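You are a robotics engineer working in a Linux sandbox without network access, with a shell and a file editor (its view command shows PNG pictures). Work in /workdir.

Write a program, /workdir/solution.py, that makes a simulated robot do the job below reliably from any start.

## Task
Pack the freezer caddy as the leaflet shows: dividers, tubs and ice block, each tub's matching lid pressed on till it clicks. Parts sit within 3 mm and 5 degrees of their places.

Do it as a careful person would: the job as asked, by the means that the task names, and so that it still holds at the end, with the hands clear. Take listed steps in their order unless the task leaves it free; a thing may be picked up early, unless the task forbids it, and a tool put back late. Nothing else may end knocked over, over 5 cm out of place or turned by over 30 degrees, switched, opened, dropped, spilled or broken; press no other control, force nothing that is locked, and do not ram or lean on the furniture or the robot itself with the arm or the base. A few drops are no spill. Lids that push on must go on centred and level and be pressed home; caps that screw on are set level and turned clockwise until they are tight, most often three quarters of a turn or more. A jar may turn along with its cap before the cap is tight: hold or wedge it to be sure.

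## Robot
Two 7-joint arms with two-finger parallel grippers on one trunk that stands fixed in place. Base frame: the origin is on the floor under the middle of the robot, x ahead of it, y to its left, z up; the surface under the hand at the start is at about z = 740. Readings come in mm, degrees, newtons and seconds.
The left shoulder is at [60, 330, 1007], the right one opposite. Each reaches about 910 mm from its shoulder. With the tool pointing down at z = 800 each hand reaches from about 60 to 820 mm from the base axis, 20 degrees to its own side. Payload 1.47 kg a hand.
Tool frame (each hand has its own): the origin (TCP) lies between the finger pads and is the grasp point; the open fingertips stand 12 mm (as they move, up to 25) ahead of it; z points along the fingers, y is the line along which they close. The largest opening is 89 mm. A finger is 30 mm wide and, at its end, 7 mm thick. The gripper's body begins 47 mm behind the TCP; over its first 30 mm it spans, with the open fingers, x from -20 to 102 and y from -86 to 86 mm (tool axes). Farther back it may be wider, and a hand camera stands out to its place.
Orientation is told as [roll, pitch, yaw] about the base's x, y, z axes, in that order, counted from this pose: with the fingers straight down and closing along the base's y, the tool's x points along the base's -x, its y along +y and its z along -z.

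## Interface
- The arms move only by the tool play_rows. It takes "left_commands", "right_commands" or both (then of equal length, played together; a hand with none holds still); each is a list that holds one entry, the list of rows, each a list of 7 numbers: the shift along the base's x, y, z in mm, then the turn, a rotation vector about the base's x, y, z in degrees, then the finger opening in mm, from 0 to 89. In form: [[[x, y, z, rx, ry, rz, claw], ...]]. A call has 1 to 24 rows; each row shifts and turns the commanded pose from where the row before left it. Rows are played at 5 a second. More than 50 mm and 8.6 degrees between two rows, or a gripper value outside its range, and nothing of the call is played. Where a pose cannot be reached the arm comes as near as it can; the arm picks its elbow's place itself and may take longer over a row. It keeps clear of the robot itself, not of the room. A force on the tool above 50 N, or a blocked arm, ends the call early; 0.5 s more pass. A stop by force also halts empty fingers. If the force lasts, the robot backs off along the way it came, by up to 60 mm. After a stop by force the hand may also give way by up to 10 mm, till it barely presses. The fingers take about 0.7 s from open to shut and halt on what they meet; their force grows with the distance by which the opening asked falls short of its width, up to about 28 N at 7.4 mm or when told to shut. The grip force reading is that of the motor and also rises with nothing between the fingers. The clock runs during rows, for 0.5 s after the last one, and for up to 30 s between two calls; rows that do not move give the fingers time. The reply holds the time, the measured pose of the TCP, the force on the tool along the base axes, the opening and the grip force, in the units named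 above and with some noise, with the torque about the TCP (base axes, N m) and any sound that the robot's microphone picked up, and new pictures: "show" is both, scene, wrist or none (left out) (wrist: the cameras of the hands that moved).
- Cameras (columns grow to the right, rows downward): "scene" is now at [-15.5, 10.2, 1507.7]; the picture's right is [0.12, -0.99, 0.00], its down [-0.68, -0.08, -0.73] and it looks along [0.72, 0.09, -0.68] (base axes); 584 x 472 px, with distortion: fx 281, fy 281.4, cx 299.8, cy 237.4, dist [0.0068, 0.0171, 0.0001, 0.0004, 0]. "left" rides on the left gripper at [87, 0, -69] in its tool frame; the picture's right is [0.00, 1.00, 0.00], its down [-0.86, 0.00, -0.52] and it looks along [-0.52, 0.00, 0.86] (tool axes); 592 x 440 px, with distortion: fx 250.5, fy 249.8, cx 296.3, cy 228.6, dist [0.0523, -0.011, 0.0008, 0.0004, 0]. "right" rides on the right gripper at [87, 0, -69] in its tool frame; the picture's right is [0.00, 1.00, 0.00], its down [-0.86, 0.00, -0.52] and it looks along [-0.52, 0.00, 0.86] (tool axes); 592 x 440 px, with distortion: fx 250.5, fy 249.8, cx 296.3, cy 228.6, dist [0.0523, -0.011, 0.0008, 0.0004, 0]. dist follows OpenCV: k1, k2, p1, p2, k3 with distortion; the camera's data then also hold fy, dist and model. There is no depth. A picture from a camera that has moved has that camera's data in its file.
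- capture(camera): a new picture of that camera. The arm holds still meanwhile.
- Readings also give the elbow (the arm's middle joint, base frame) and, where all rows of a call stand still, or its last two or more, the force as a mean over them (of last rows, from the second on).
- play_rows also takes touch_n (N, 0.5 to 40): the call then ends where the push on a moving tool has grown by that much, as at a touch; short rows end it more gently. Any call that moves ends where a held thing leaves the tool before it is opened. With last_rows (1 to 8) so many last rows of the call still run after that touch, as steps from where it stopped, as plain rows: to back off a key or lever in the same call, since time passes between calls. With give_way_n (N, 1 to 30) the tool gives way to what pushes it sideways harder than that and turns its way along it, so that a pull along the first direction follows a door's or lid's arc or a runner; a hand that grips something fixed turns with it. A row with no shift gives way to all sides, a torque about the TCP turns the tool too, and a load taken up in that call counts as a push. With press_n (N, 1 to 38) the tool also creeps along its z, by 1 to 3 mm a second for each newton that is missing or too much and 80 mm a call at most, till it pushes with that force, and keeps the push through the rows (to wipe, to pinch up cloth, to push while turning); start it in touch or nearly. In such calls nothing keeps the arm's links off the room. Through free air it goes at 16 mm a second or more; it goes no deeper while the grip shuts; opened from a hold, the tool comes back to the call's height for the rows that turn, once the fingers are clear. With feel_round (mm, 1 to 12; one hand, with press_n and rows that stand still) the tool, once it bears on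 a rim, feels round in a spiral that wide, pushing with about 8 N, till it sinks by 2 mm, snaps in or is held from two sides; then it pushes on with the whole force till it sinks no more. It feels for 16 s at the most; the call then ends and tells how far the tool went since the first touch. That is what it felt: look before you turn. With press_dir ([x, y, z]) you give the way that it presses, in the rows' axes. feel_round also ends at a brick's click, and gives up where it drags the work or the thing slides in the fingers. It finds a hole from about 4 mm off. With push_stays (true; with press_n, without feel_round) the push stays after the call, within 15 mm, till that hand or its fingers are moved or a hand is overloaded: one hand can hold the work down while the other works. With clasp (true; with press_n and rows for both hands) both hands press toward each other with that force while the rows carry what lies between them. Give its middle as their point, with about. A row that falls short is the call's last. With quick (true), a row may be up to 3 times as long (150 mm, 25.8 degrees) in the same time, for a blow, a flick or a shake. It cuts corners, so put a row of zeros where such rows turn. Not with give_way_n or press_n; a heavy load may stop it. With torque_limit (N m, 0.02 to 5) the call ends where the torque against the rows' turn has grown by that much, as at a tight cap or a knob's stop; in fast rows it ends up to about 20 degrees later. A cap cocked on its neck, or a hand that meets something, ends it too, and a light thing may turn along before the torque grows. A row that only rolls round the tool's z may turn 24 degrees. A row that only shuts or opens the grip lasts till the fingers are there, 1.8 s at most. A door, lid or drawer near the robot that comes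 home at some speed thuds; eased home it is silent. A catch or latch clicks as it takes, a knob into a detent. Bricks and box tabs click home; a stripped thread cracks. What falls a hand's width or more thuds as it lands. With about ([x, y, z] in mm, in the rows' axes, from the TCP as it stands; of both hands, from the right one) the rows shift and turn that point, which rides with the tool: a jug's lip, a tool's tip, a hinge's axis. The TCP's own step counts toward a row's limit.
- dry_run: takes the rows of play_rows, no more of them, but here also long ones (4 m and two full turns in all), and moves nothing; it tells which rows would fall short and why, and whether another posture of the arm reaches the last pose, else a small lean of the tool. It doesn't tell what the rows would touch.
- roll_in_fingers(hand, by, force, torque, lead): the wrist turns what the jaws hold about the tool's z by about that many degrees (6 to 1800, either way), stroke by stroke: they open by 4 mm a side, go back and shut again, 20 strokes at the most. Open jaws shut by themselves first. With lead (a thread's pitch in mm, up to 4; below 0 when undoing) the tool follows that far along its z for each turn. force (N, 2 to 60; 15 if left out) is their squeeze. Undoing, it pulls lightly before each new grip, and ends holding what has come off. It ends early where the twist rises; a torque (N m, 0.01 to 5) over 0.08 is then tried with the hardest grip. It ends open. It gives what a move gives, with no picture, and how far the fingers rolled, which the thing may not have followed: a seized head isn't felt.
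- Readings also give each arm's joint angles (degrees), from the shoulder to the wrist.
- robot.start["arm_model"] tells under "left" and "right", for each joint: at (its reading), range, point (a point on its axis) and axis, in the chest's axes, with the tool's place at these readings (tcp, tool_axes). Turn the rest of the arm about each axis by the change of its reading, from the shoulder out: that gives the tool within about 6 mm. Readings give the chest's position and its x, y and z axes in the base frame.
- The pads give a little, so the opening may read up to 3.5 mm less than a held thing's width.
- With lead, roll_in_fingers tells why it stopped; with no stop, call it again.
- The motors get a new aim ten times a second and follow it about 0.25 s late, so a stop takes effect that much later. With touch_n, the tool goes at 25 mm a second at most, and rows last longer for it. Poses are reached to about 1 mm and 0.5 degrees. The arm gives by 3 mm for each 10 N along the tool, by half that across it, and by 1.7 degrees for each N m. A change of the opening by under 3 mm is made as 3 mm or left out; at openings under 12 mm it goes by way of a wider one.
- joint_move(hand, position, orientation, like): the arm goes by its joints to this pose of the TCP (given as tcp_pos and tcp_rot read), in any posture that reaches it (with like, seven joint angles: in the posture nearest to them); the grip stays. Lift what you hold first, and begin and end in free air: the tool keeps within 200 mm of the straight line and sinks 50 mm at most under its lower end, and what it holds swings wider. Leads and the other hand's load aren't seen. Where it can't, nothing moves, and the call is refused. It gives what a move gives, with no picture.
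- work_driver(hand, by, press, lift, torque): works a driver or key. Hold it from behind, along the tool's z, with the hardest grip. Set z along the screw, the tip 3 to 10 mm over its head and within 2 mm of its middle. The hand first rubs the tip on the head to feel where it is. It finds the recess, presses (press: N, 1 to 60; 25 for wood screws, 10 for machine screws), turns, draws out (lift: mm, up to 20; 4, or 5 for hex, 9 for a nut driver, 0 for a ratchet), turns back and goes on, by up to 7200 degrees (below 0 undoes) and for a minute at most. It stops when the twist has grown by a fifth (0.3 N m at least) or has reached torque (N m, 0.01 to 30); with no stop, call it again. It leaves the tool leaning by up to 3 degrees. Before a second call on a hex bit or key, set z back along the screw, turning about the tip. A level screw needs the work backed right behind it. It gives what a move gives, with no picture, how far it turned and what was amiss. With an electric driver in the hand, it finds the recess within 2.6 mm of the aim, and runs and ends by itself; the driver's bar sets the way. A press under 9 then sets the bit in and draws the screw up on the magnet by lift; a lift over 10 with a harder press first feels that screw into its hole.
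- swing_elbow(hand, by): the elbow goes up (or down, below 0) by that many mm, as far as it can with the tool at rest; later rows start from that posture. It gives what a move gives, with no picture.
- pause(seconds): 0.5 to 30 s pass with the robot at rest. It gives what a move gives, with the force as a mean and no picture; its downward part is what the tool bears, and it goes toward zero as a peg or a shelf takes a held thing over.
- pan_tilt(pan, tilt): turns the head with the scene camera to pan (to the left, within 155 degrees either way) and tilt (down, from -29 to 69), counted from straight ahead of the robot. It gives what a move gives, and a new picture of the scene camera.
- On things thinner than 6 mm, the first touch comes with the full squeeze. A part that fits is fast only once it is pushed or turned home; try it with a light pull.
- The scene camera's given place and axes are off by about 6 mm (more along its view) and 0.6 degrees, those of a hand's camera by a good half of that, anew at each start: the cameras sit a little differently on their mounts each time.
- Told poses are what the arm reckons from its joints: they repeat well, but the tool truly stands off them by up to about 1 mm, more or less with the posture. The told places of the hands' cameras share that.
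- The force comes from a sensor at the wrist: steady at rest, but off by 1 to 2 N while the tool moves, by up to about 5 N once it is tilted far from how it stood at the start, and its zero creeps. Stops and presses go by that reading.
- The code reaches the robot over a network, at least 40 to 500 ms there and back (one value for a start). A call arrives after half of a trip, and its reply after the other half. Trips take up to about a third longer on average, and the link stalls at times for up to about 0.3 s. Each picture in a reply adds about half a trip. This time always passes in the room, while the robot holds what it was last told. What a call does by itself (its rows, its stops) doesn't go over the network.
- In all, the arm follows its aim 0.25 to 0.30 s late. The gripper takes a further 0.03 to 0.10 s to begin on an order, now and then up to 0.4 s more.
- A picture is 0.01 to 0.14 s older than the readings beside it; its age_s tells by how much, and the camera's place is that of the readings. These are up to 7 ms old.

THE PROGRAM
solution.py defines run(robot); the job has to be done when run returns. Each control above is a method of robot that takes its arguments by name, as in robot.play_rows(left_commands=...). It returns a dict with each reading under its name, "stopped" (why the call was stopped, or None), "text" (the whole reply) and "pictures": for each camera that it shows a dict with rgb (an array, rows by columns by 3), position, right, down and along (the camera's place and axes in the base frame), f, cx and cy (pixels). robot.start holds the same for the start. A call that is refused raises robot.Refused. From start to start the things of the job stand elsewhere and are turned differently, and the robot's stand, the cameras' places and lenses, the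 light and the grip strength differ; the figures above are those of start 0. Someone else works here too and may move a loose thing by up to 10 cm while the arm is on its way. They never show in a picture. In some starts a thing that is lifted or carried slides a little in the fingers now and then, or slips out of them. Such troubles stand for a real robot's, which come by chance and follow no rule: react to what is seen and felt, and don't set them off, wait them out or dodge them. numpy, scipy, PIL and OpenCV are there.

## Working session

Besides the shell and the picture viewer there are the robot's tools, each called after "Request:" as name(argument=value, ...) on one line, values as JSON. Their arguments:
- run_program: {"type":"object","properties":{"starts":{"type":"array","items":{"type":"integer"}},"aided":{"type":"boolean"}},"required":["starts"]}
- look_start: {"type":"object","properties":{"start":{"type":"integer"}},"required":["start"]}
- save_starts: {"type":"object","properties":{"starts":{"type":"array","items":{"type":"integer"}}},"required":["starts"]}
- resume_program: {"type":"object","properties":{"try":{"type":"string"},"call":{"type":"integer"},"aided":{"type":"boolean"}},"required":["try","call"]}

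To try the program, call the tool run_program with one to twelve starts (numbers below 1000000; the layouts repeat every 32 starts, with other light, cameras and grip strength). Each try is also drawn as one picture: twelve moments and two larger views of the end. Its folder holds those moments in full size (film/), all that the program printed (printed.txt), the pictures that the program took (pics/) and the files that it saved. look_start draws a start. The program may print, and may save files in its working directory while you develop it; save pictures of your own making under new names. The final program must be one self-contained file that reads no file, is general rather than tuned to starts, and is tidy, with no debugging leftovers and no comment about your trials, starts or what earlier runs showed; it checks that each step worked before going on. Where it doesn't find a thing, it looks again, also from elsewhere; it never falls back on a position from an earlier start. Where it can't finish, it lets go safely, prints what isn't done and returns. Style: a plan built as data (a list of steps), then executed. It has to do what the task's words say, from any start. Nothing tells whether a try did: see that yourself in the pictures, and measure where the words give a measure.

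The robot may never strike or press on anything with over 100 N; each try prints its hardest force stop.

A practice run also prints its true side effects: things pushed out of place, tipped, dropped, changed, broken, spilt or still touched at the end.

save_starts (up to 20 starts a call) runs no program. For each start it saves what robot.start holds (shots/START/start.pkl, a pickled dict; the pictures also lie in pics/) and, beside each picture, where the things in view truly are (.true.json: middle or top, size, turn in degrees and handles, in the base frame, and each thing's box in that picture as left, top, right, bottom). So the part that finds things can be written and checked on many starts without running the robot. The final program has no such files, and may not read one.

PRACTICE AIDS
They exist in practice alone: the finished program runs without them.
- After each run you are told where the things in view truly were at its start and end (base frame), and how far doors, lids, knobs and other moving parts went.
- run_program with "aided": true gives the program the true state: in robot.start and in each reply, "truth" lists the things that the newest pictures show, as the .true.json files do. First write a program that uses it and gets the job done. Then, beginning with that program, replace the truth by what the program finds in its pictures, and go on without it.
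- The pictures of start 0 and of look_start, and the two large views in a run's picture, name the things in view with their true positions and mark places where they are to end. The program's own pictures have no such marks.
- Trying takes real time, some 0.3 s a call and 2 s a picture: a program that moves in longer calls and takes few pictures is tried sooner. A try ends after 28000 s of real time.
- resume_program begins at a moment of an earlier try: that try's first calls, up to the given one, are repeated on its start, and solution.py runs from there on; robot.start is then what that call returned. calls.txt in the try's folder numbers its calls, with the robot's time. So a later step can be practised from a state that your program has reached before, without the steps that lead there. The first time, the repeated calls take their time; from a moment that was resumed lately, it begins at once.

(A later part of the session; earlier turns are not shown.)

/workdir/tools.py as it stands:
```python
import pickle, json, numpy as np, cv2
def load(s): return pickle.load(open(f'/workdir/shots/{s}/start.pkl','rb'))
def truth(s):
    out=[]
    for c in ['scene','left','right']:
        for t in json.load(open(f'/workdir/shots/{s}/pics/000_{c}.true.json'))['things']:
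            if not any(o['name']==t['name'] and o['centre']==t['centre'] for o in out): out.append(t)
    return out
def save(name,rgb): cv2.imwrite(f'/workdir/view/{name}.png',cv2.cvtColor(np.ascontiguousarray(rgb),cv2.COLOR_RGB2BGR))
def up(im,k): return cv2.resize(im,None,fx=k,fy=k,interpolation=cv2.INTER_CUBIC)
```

```bash
cd /workdir; cat > base0.py <<'E'
import numpy as np, cv2, pickle
from scipy.spatial.transform import Rotation as Rot
R0=np.diag([-1.,1.,-1.])
def rpy(r=0,p=0,y=0): return Rot.from_euler('xyz',[r,p,y],degrees=True).as_matrix()@R0
class B:
    def __init__(s,robot):
        s.r=robot; s.last=robot.start; s.claw={'left':89,'right':89}; s.log=[]
    def pose(s,h): return np.array(s.last[h+'_tcp_pos'],float), rpy(*s.last[h+'_tcp_rot'])
    def upd(s,r,tag=''):
        s.last=r; s.log.append((tag,r)); return r
    def move(s,h,p,R=None,claw=None,step=45,show=None,tag='',still=0,**kw):
        p0,R0_=s.pose(h)
        R=R0_ if R is None else R
        if claw is not None: s.claw[h]=claw
        d=np.array(p,float)-p0; rv=Rot.from_matrix(R@R0_.T).as_rotvec(degrees=True)
        n=max(1,int(np.ceil(np.linalg.norm(d)/step)),int(np.ceil(np.linalg.norm(rv)/8)))
        rows=[[*(d/n).tolist(),*(rv/n).tolist(),s.claw[h]] for _ in range(n)]+[[0,0,0,0,0,0,s.claw[h]]]*still
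        while rows:
            part,rows=rows[:24],rows[24:]
            a=dict(kw); a[h+'_commands']=[part]
            if show and not rows: a['show']=show
            r=s.upd(s.r.play_rows(**a),tag)
            if r['stopped']: break
        q,Q=s.pose(h)
        print(tag,h,'t',r['time'],'at',q,r[h+'_tcp_rot'],'err',np.round(q-p,1),np.round(Rot.from_matrix(Q@R.T).as_rotvec(degrees=True),1),'F',r[h+'_ft_force'],'gap',r[h+'_finger_gap'],r[h+'_grasp_force'],'stop',r['stopped'],'J',r[h+'_joint angles'])
        return r
    def dump(s,name='log.pkl'): pickle.dump(s.log,open(name,'wb'))
E
cat base0.py > solution.py; cat >> solution.py <<'E'
def run(robot):
    b=B(robot)
    b.move('right',[400,-300,1050],rpy(),tag='away')
    r=b.move('left',[680,50,990],rpy(0,-30,0),show='both',tag='leaf'); print(r['text']); print(r.keys())
    b.move('left',[770,130,950],rpy(0,-35,0),show='wrist',tag='leaf2')
    b.move('left',[770,-30,950],rpy(0,-35,0),show='wrist',tag='leaf3')
    b.move('left',[760,50,880],rpy(0,-35,0),show='wrist',tag='leaf4')
    b.move('left',[700,60,860],rpy(0,-5,0),show='wrist',tag='div')
    b.move('left',[680,150,830],rpy(0,-10,0),show='wrist',tag='div2')
    b.move('left',[720,160,850],rpy(0,0,-70),show='wrist',tag='div3')
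    b.move('left',[600,60,900],rpy(0,20,0),show='wrist',tag='caddy')
    b.move('left',[620,60,810],rpy(0,0,0),show='wrist',tag='caddy2')
    b.move('left',[584,-50,810],rpy(0,0,-90),show='wrist',tag='caddy3')
    b.move('left',[600,200,900],rpy(0,0,0),tag='x')
    b.move('left',[580,330,850],rpy(0,0,0),show='wrist',tag='tubs')
    b.move('right',[560,-260,800],rpy(0,0,0),show='both',tag='lids')
    b.dump()
E
```

```text
(no output)
```

Request:
run_program(starts=[0], aided=true)

```text
start 0: the program ran to its end; ended at 30 s after 14 calls; force stops 0; side effects: none; picture: runs/003_start0/film.png
truly, at the start (base frame, mm): freezer caddy middle [584.0, 62.0, 758.0], turned -89.0 degrees; long divider middle [785.0, 57.0, 762.0], turned -84.0 degrees; short divider middle [706.0, 127.0, 762.0], turned -84.0 degrees; short divider middle [721.0, -28.0, 762.0], turned -84.0 degrees; short divider middle [757.0, -25.0, 762.0], turned -84.0 degrees; frozen tomato tub middle [672.0, 365.0, 772.0], turned -90.0 degrees; frozen tomato tub middle [589.0, 456.0, 772.0], turned 0.0 degrees; frozen tomato tub middle [781.0, 257.0, 772.0], turned 4.0 degrees; frozen broth tub middle [579.0, 366.0, 772.0], turned -90.0 degrees; frozen spinach tub middle [671.0, 274.0, 772.0], turned -90.0 degrees; frozen spinach tub middle [768.0, 374.0, 772.0], turned 65.0 degrees; frozen broth tub middle [702.0, 469.0, 772.0], turned -119.0 degrees; ice block middle [566.0, 277.0, 776.0], turned -16.0 degrees; tub lid middle [741.0, -348.0, 750.0], turned -60.0 degrees; tub lid middle [734.0, -178.0, 750.0], turned 27.0 degrees; tub lid middle [745.0, -261.0, 750.0], turned -91.0 degrees
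truly, at the end (base frame, mm): freezer caddy middle [584.0, 62.0, 758.0], turned -89.0 degrees; long divider middle [785.0, 57.0, 762.0], turned -84.0 degrees; short divider middle [706.0, 127.0, 762.0], turned -84.0 degrees; short divider middle [721.0, -28.0, 762.0], turned -84.0 degrees; short divider middle [757.0, -25.0, 762.0], turned -84.0 degrees; frozen tomato tub middle [672.0, 365.0, 772.0], turned -90.0 degrees; frozen tomato tub middle [589.0, 456.0, 772.0], turned 0.0 degrees; frozen tomato tub middle [781.0, 257.0, 772.0], turned 4.0 degrees; frozen broth tub middle [579.0, 366.0, 772.0], turned -90.0 degrees; frozen spinach tub middle [671.0, 274.0, 772.0], turned -90.0 degrees; frozen spinach tub middle [768.0, 374.0, 772.0], turned 65.0 degrees; frozen broth tub middle [702.0, 469.0, 772.0], turned -119.0 degrees; ice block middle [566.0, 277.0, 776.0], turned -16.0 degrees; tub lid middle [741.0, -348.0, 750.0], turned -60.0 degrees; tub lid middle [734.0, -178.0, 750.0], turned 27.0 degrees; tub lid middle [745.0, -261.0, 750.0], turned -91.0 degrees
_tcp_rot', 'right_ft_force', 'right_torque', 'right_finger_gap', 'right_grasp_force', 'right_joint angles', 'right_elbow', "left joints allow a turn about the tool's z of", 'chest position', 'chest axes', 'head pan, tilt', 'truth', 'pictures'])
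leaf2 left t 6.7 at [769.6 128.3 949.9] [-0.2, -35.1, -0.1] err [-0.4 -1.7 -0.1] [-0.2 -0.1 -0.2] F [0.3, 0.0, 0.0] gap 88.9 0.0 stop None J [38.0, 36.1, -25.9, 87.7, 7.3, 25.6, -164.6]
leaf3 left t 8.3 at [770.4 -30.6 950. ] [-0.2, -35.1, -0.1] err [ 0.4 -0.6  0. ] [-0.2 -0.1 -0.2] F [0.2, 0.3, -0.1] gap 88.9 0.0 stop None J [45.6, 52.6, -27.8, 59.6, 5.0, 40.7, -149.1]
leaf4 left t 9.8 at [760.1  51.5 879.3] [0.2, -35.1, 0.0] err [ 0.1  1.5 -0.7] [ 0.2 -0.1  0.1] F [-0.4, 0.5, 0.2] gap 88.9 0.1 stop None J [43.6, 46.0, -26.1, 83.6, 4.0, 22.2, -153.2]
div left t 12.2 at [700.1  60.5 860.7] [0.0, -5.1, 0.0] err [0.1 0.5 0.7] [ 0.  -0.1  0. ] F [-0.2, -0.1, 0.1] gap 88.9 0.0 stop None J [33.2, 49.2, -16.4, 64.7, 11.7, 62.9, -162.2]
div2 left t 13.5 at [679.7 149.  829.6] [0.2, -9.8, -0.2] err [-0.3 -1.  -0.4] [ 0.2  0.2 -0.2] F [-0.2, -0.4, -0.2] gap 88.9 0.1 stop None J [32.7, 37.6, -19.1, 92.3, 12.2, 43.0, -170.2]
div3 left t 16.2 at [703.8 155.3 841.9] [1.5, -3.9, -41.3] err [-16.2  -4.7  -8.1] [-2.4 -3.5 28.7] F [0.1, -0.2, 0.5] gap 88.9 0.0 stop None J [-26.1, 78.9, 87.5, 72.2, -80.5, 87.3, -175.3]
caddy left t 18.9 at [600.3  61.2 899.1] [0.1, 20.1, 0.1] err [ 0.3  1.2 -0.9] [0.1 0.1 0.1] F [-0.3, -0.7, 0.5] gap 88.9 0.0 stop None J [-5.0, 74.3, 86.7, 49.3, -60.8, 111.6, -131.2]
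caddy2 left t 20.2 at [620.6  59.7 811.3] [-0.1, -0.1, 0.0] err [ 0.6 -0.3  1.3] [-0.1 -0.1 -0. ] F [-0.2, -0.7, 0.2] gap 88.9 0.1 stop None J [-21.4, 77.9, 84.6, 82.7, -77.4, 86.1, -119.7]
caddy3 left t 22.8 at [593.9 -15.3 810.2] [0.0, -0.2, -61.9] err [ 9.9 34.7  0.2] [-0.2 -0.  28.1] F [0.3, -0.3, -0.1] gap 88.9 0.1 stop None J [-11.5, 88.4, 95.8, 78.0, -89.7, 95.8, -175.2]
x left t 25.1 at [600.6 200.3 899.6] [-0.2, -0.1, 0.0] err [ 0.6  0.3 -0.4] [-0.2 -0.1 -0. ] F [0.1, -0.3, -0.1] gap 88.9 0.1 stop None J [-43.1, 83.7, 104.9, 96.6, -81.7, 103.7, -124.7]
tubs left t 27.3 at [581.  328.2 850.7] [0.4, 0.0, -0.1] err [ 1.  -1.8  0.7] [ 0.4 -0.  -0.1] F [0.0, -0.3, 0.1] gap 88.9 0.2 stop None J [-62.7, 89.4, 102.7, 108.0, -85.7, 102.2, -134.3]
lids right t 29.4 at [ 560.5 -259.7  799.8] [0.0, 0.1, -0.1] err [ 0.5  0.3 -0.2] [ 0.   0.1 -0.1] F [0.2, -0.5, 0.0] gap 88.9 0.0 stop None J [132.4, -38.6, -119.6, 117.1, -44.3, 51.0, -141.9]
```

```bash
cd /workdir; ls runs/003_start0 runs/003_start0/pics; head -c 3500 runs/003_start0/printed.txt; cat runs/003_start0/calls.txt | head -5
```

```text
runs/003_start0:
calls.txt
film
film.png
log.pkl
pics
printed.txt
solution.py

runs/003_start0/pics:
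000_left.json
000_left.png
000_right.json
000_right.png
000_scene.json
000_scene.png
002_left.json
002_left.png
002_scene.json
002_scene.png
003_left.json
003_left.png
004_left.json
004_left.png
005_left.json
005_left.png
007_left.json
007_left.png
008_left.json
008_left.png
009_left.json
009_left.png
011_left.json
011_left.png
012_left.json
012_left.png
013_left.json
013_left.png
016_left.json
016_left.png
017_right.json
017_right.png
017_scene.json
017_scene.png
away right t 1.4 at [ 399.3 -299.8 1049.5] [0.2, -0.2, 0.0] err [-0.7  0.2 -0.5] [ 0.2 -0.2  0. ] F [-0.5, -0.1, 0.2] gap 88.9 0.1 stop None J [69.6, -44.7, -45.2, 127.3, -29.9, 87.6, -144.8]
leaf left t 4.5 at [679.9  49.9 990.4] [0.1, -29.8, 0.1] err [-0.1 -0.1  0.4] [0.1 0.2 0.1] F [0.1, 0.0, 0.0] gap 88.9 0.1 stop None J [63.8, 29.5, -44.4, 93.7, 10.6, 37.5, -158.6]
time: 4.5
left_tcp_pos: [679.9, 49.9, 990.4]
left_tcp_rot: [0.1, -29.8, 0.1]
left_ft_force: [0.1, 0.0, 0.0]
left_torque: [-0.01, 0.02, -0.01]
left_finger_gap: 88.9
left_grasp_force: 0.1
left_joint angles: [63.8, 29.5, -44.4, 93.7, 10.6, 37.5, -158.6]
left_elbow: [171.2, 187.9, 1243.9]
right_tcp_pos: [399.5, -299.9, 1049.8]
right_tcp_rot: [0.1, -0.1, -0.1]
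right_ft_force: [-0.4, 0.2, 0.3]
right_torque: [-0.02, -0.05, 0.0]
right_finger_gap: 88.9
right_grasp_force: 0.1
right_joint angles: [69.6, -44.6, -45.2, 127.2, -29.9, 87.7, -144.7]
right_elbow: [32.9, -511.0, 1241.9]
left joints allow a turn about the tool's z of: [30.0, -360.0]
chest position: [-0.2, -0.1, 1006.9]
chest axes: [[1.0, 0.0, 0.0], [0.0, 1.0, 0.0], [0.0, 0.0, 1.0]]
head pan, tilt: [6.7, 43.1]
dict_keys(['stopped', 'text', 'time', 'left_tcp_pos', 'left_tcp_rot', 'left_ft_force', 'left_torque', 'left_finger_gap', 'left_grasp_force', 'left_joint angles', 'left_elbow', 'right_tcp_pos', 'right_tcp_rot', 'right_ft_force', 'right_torque', 'right_finger_gap', 'right_grasp_force', 'right_joint angles', 'right_elbow', "left joints allow a turn about the tool's z of", 'chest position', 'chest axes', 'head pan, tilt', 'truth', 'pictures'])
leaf2 left t 6.7 at [769.6 128.3 949.9] [-0.2, -35.1, -0.1] err [-0.4 -1.7 -0.1] [-0.2 -0.1 -0.2] F [0.3, 0.0, 0.0] gap 88.9 0.0 stop None J [38.0, 36.1, -25.9, 87.7, 7.3, 25.6, -164.6]
leaf3 left t 8.3 at [770.4 -30.6 950. ] [-0.2, -35.1, -0.1] err [ 0.4 -0.6  0. ] [-0.2 -0.1 -0.2] F [0.2, 0.3, -0.1] gap 88.9 0.0 stop None J [45.6, 52.6, -27.8, 59.6, 5.0, 40.7, -149.1]
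leaf4 left t 9.8 at [760.1  51.5 879.3] [0.2, -35.1, 0.0] err [ 0.1  1.5 -0.7] [ 0.2 -0.1  0.1] F [-0.4, 0.5, 0.2] gap 88.9 0.1 stop None J [43.6, 46.0, -26.1, 83.6, 4.0, 22.2, -153.2]
div left t 12.2 at [700.1  60.5 860.7] [0.0, -5.1, 0.0] err [0.1 0.5 0.7] [ 0.  -0.1  0. ] F [-0.2, -0.1, 0.1] gap 88.9 0.0 stop None J [33.2, 49.2, -16.4, 64.7, 11.7, 62.9, -162.2]
div2 left t 13.5 at [679.7 149.  829.6] [0.2, -9.8, -0.2] err [-0.3 -1.  -0.4] [ 0.2  0.2 -0.2] F [-0.2, -0.4, -0.2] gap 88.9 0.1 stop None J [32.7, 37.6, -19.1, 92.3, 12.2, 43.0, -170.2]
div3 left t 16.2 at [703.8 155.3 841.9] [1.5, -3.9, -41.3] err [-16.2  -4.7  -8.1] [-2.4 -3.5 28.7] F [0.1, -0.2, 0.5] gap 88.9 0.0 stop None J [-26.1, 78.9, 87.5, 72.2, -80.5, 87.3, -175.3]
caddy left t 18.9 at [600.3  61.2 899.1] [0.1, 20.1, 0.1] err [ 0.3  1.2 -0.9] [0.1 0.1 0.1] F [-0.3, -0.7, 0.5] gap 88.9 0.0 stop None J [-5.0, 74.3, 86.7, 49.3, -60.8, 111.6, -131.2]
caddy2 left t 20.2 at [620.6  59.7 811.3] [-0.1, -0.1, 0.0] err [ 0.6 -0.3  1.3] [-0.1 -0.1 -0. ] F [-0.2, -0.7, 0.2] gap 88.9 0.1 stop None J [-21.4, 77.9, 84.6, 82.7, -77.4, 86.1, -119.7]
caddy3 left t 22.8 at [593.9 -15.3 810.2] [0.0, -0.2, -61.9] err [ 9.9 34.7  0.2] [-0.2 -0.  28.1] F [0.3, -0.3, -0.1] gap 88.9 0.1 stop None J [-11.5, 88.4, 95.8, 78.0, -89.7, 95.8, -175.2]
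x left t 25.1 at [600.6 200.3 899.6] [-0.2, -0.1, 0.0] err [ 0.6  0.3 -0.4] [-0.2 -0.1 -0. ] F [0.1, -0.3, -0.1] gap 88.9 0.1 stop None J [-43.1, 83.7, 104.9, 96.6, -81.7, 103.7, -124.7]
tubs left t 27.3 at [581.  328.2 850.7] [0.1 1.4 s play_rows
2 4.5 s play_rows
3 6.7 s play_rows
4 8.3 s play_rows
5 9.8 s play_rows
```

```bash
cd /workdir; python3 -c "
from tools import *
def P(n): return cv2.imread(f'runs/003_start0/pics/{n}.png')[:,:,::-1]
f=lambda n,k:up(P(n)[::-1,::-1],k)
save('a',np.vstack([f('002_left',2.4),f('005_left',2.4)]))
save('b',np.vstack([f('003_left',2.4),f('004_left',2.4)]))
"
```

```text
(no output)
```

View /workdir/view/a.png

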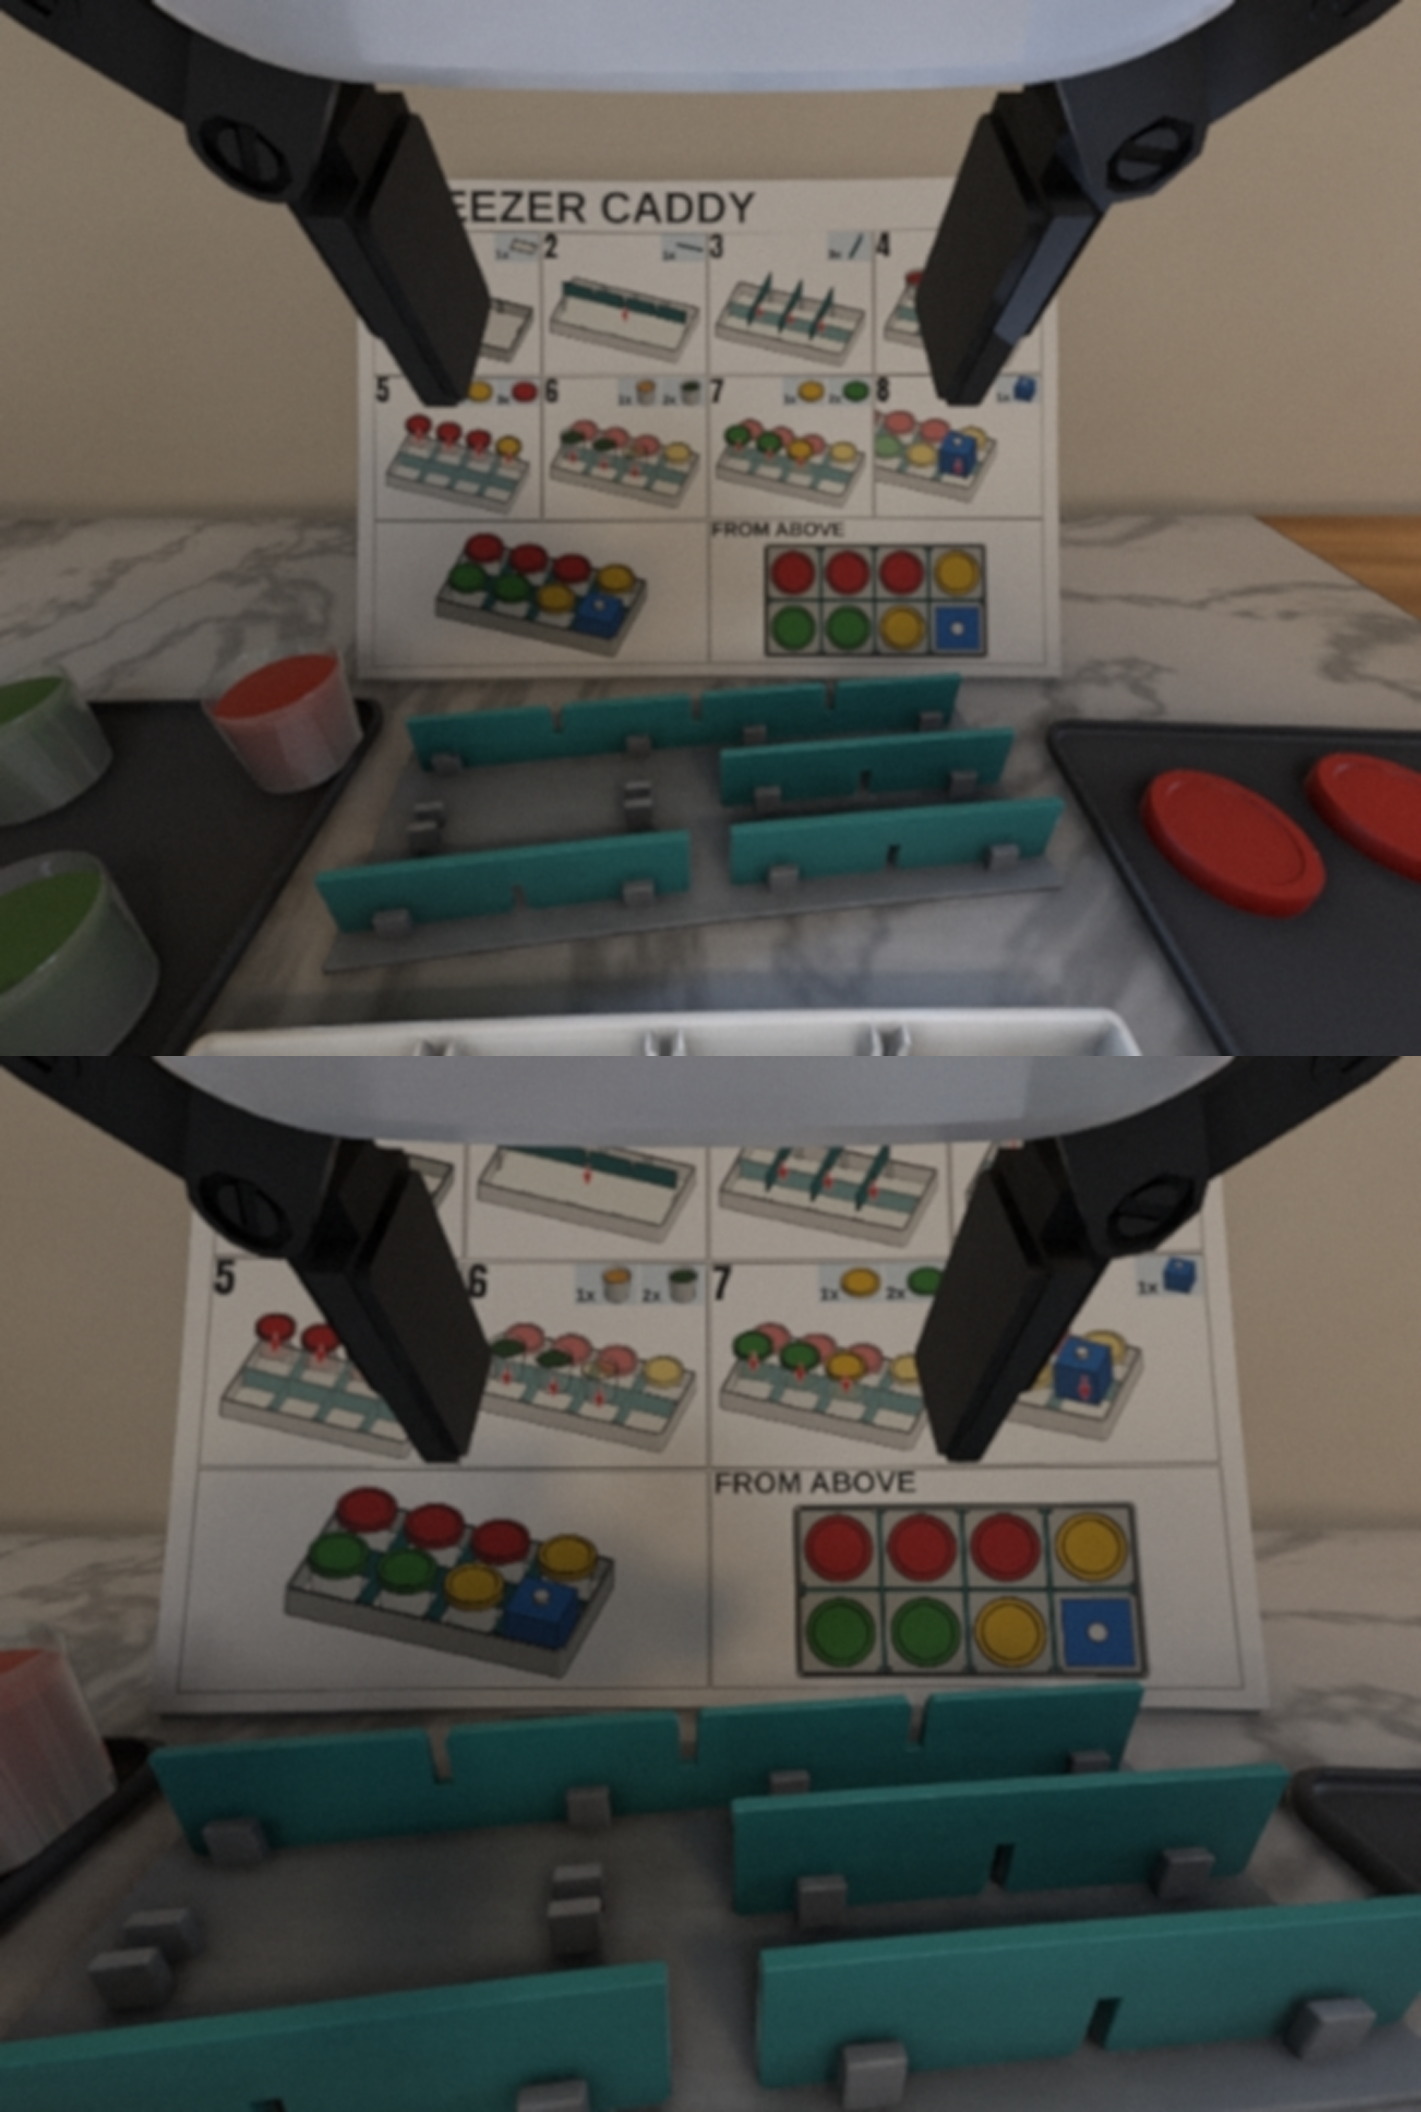

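View /workdir/view/b.png

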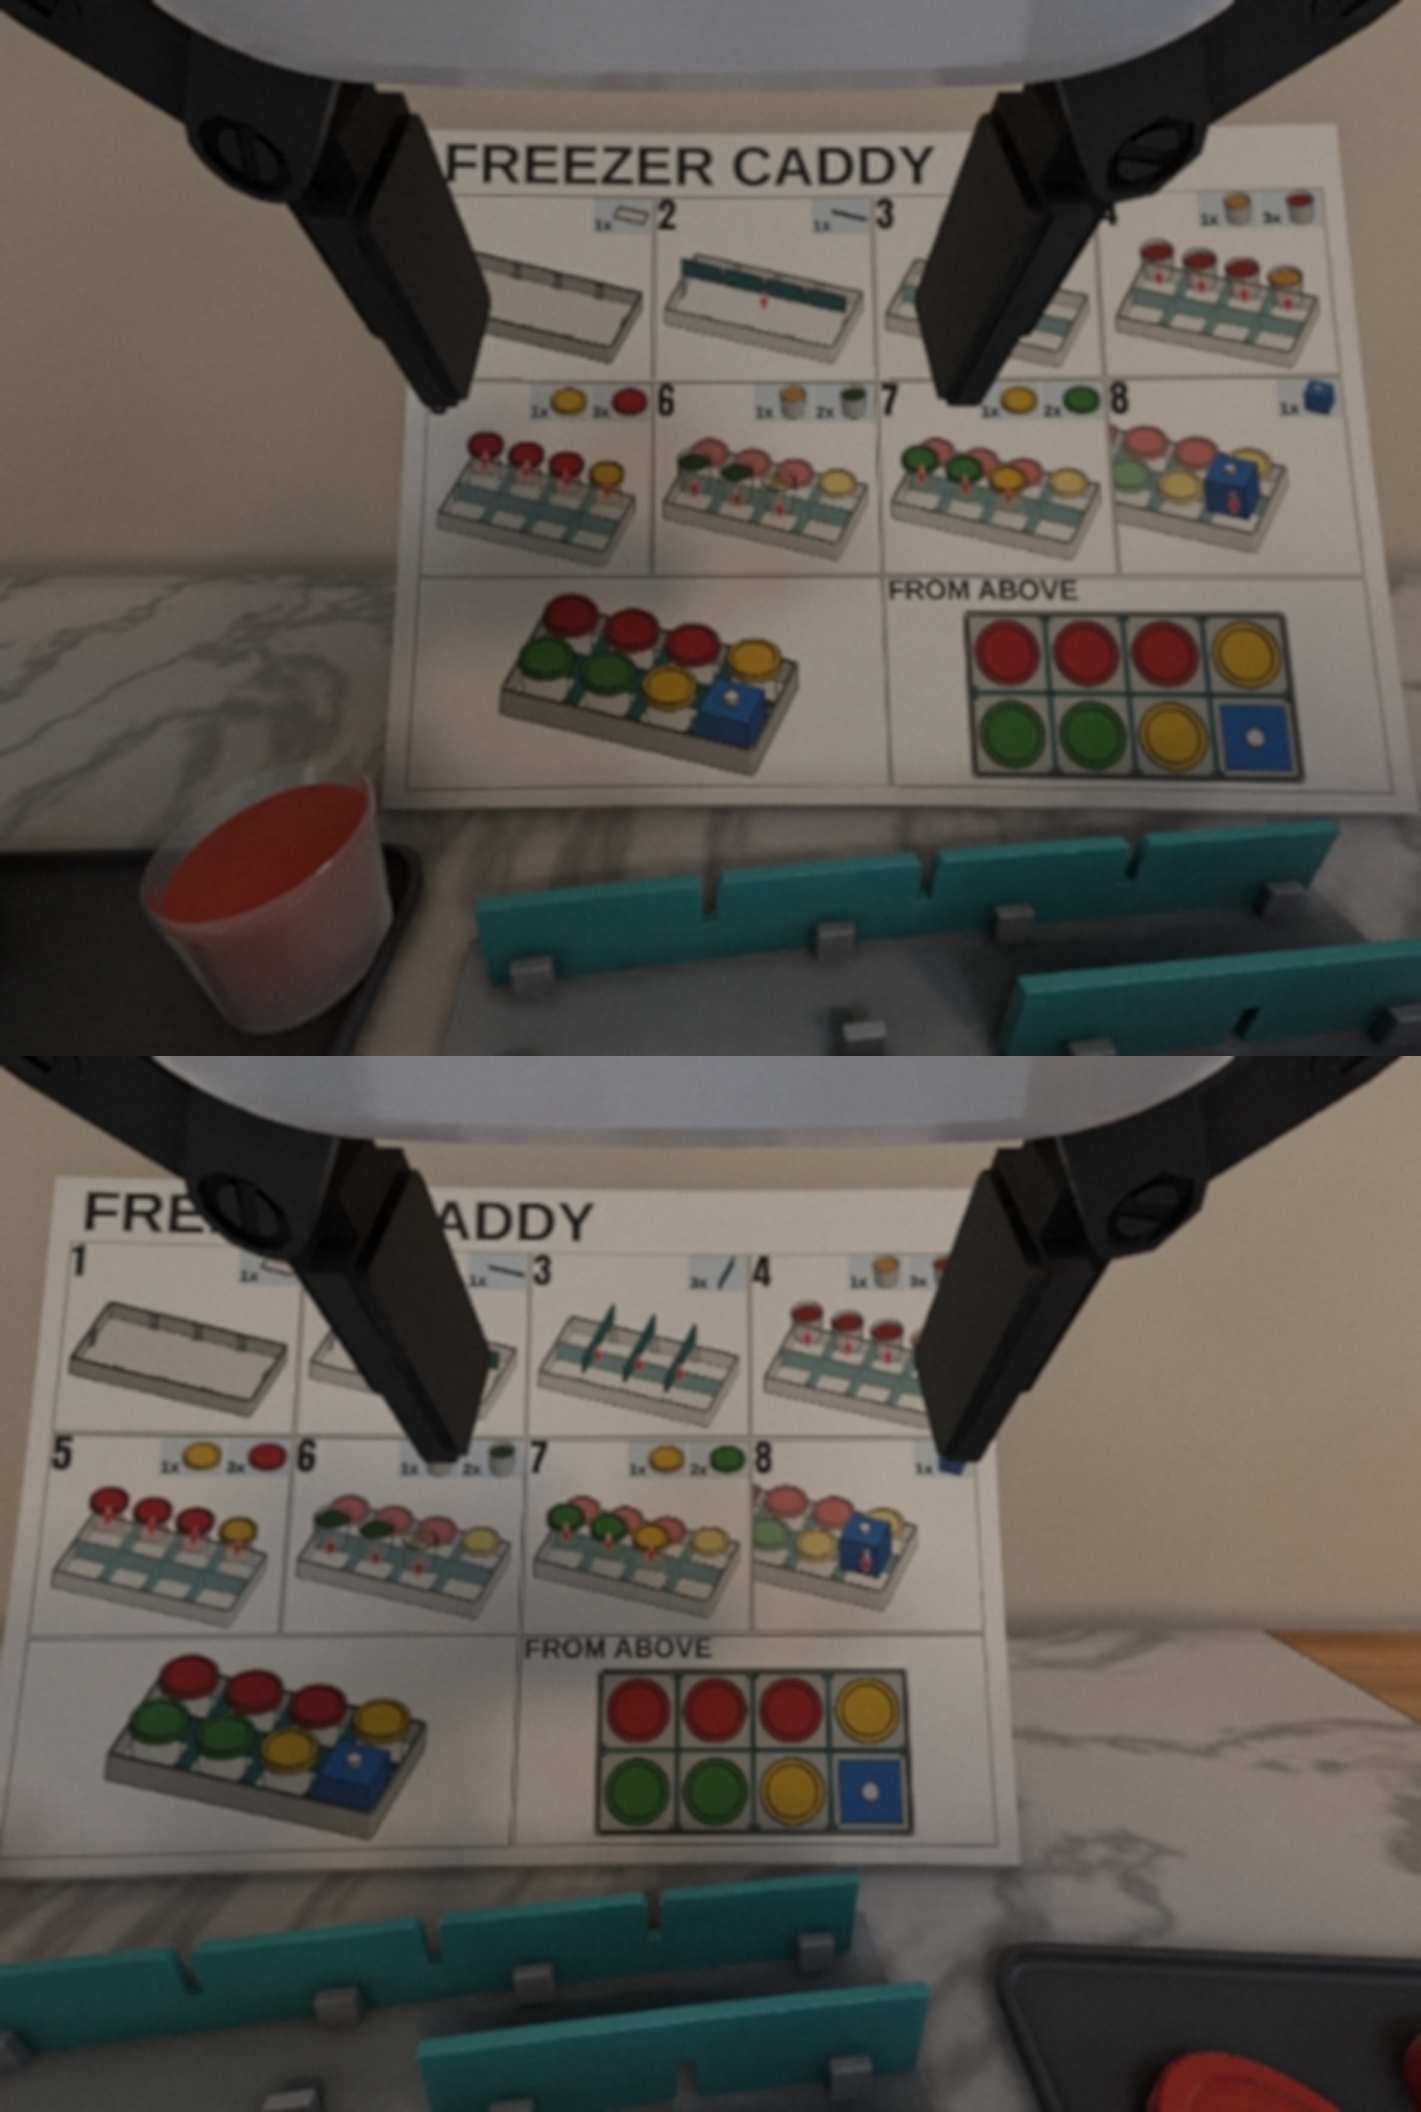

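```bash
cd /workdir; python3 -c "
from tools import *
def P(n): return cv2.imread(f'runs/003_start0/pics/{n}.png')[:,:,::-1]
f=lambda n,k:up(P(n)[::-1,::-1],k)
save('a',np.vstack([np.hstack([f('011_left',1.6),f('012_left',1.6)]),np.hstack([f('013_left',1.6),f('009_left',1.6)])]))
save('b',np.hstack([f('016_left',1.6),f('017_right',1.6)]))
"
```

```text
(no output)
```

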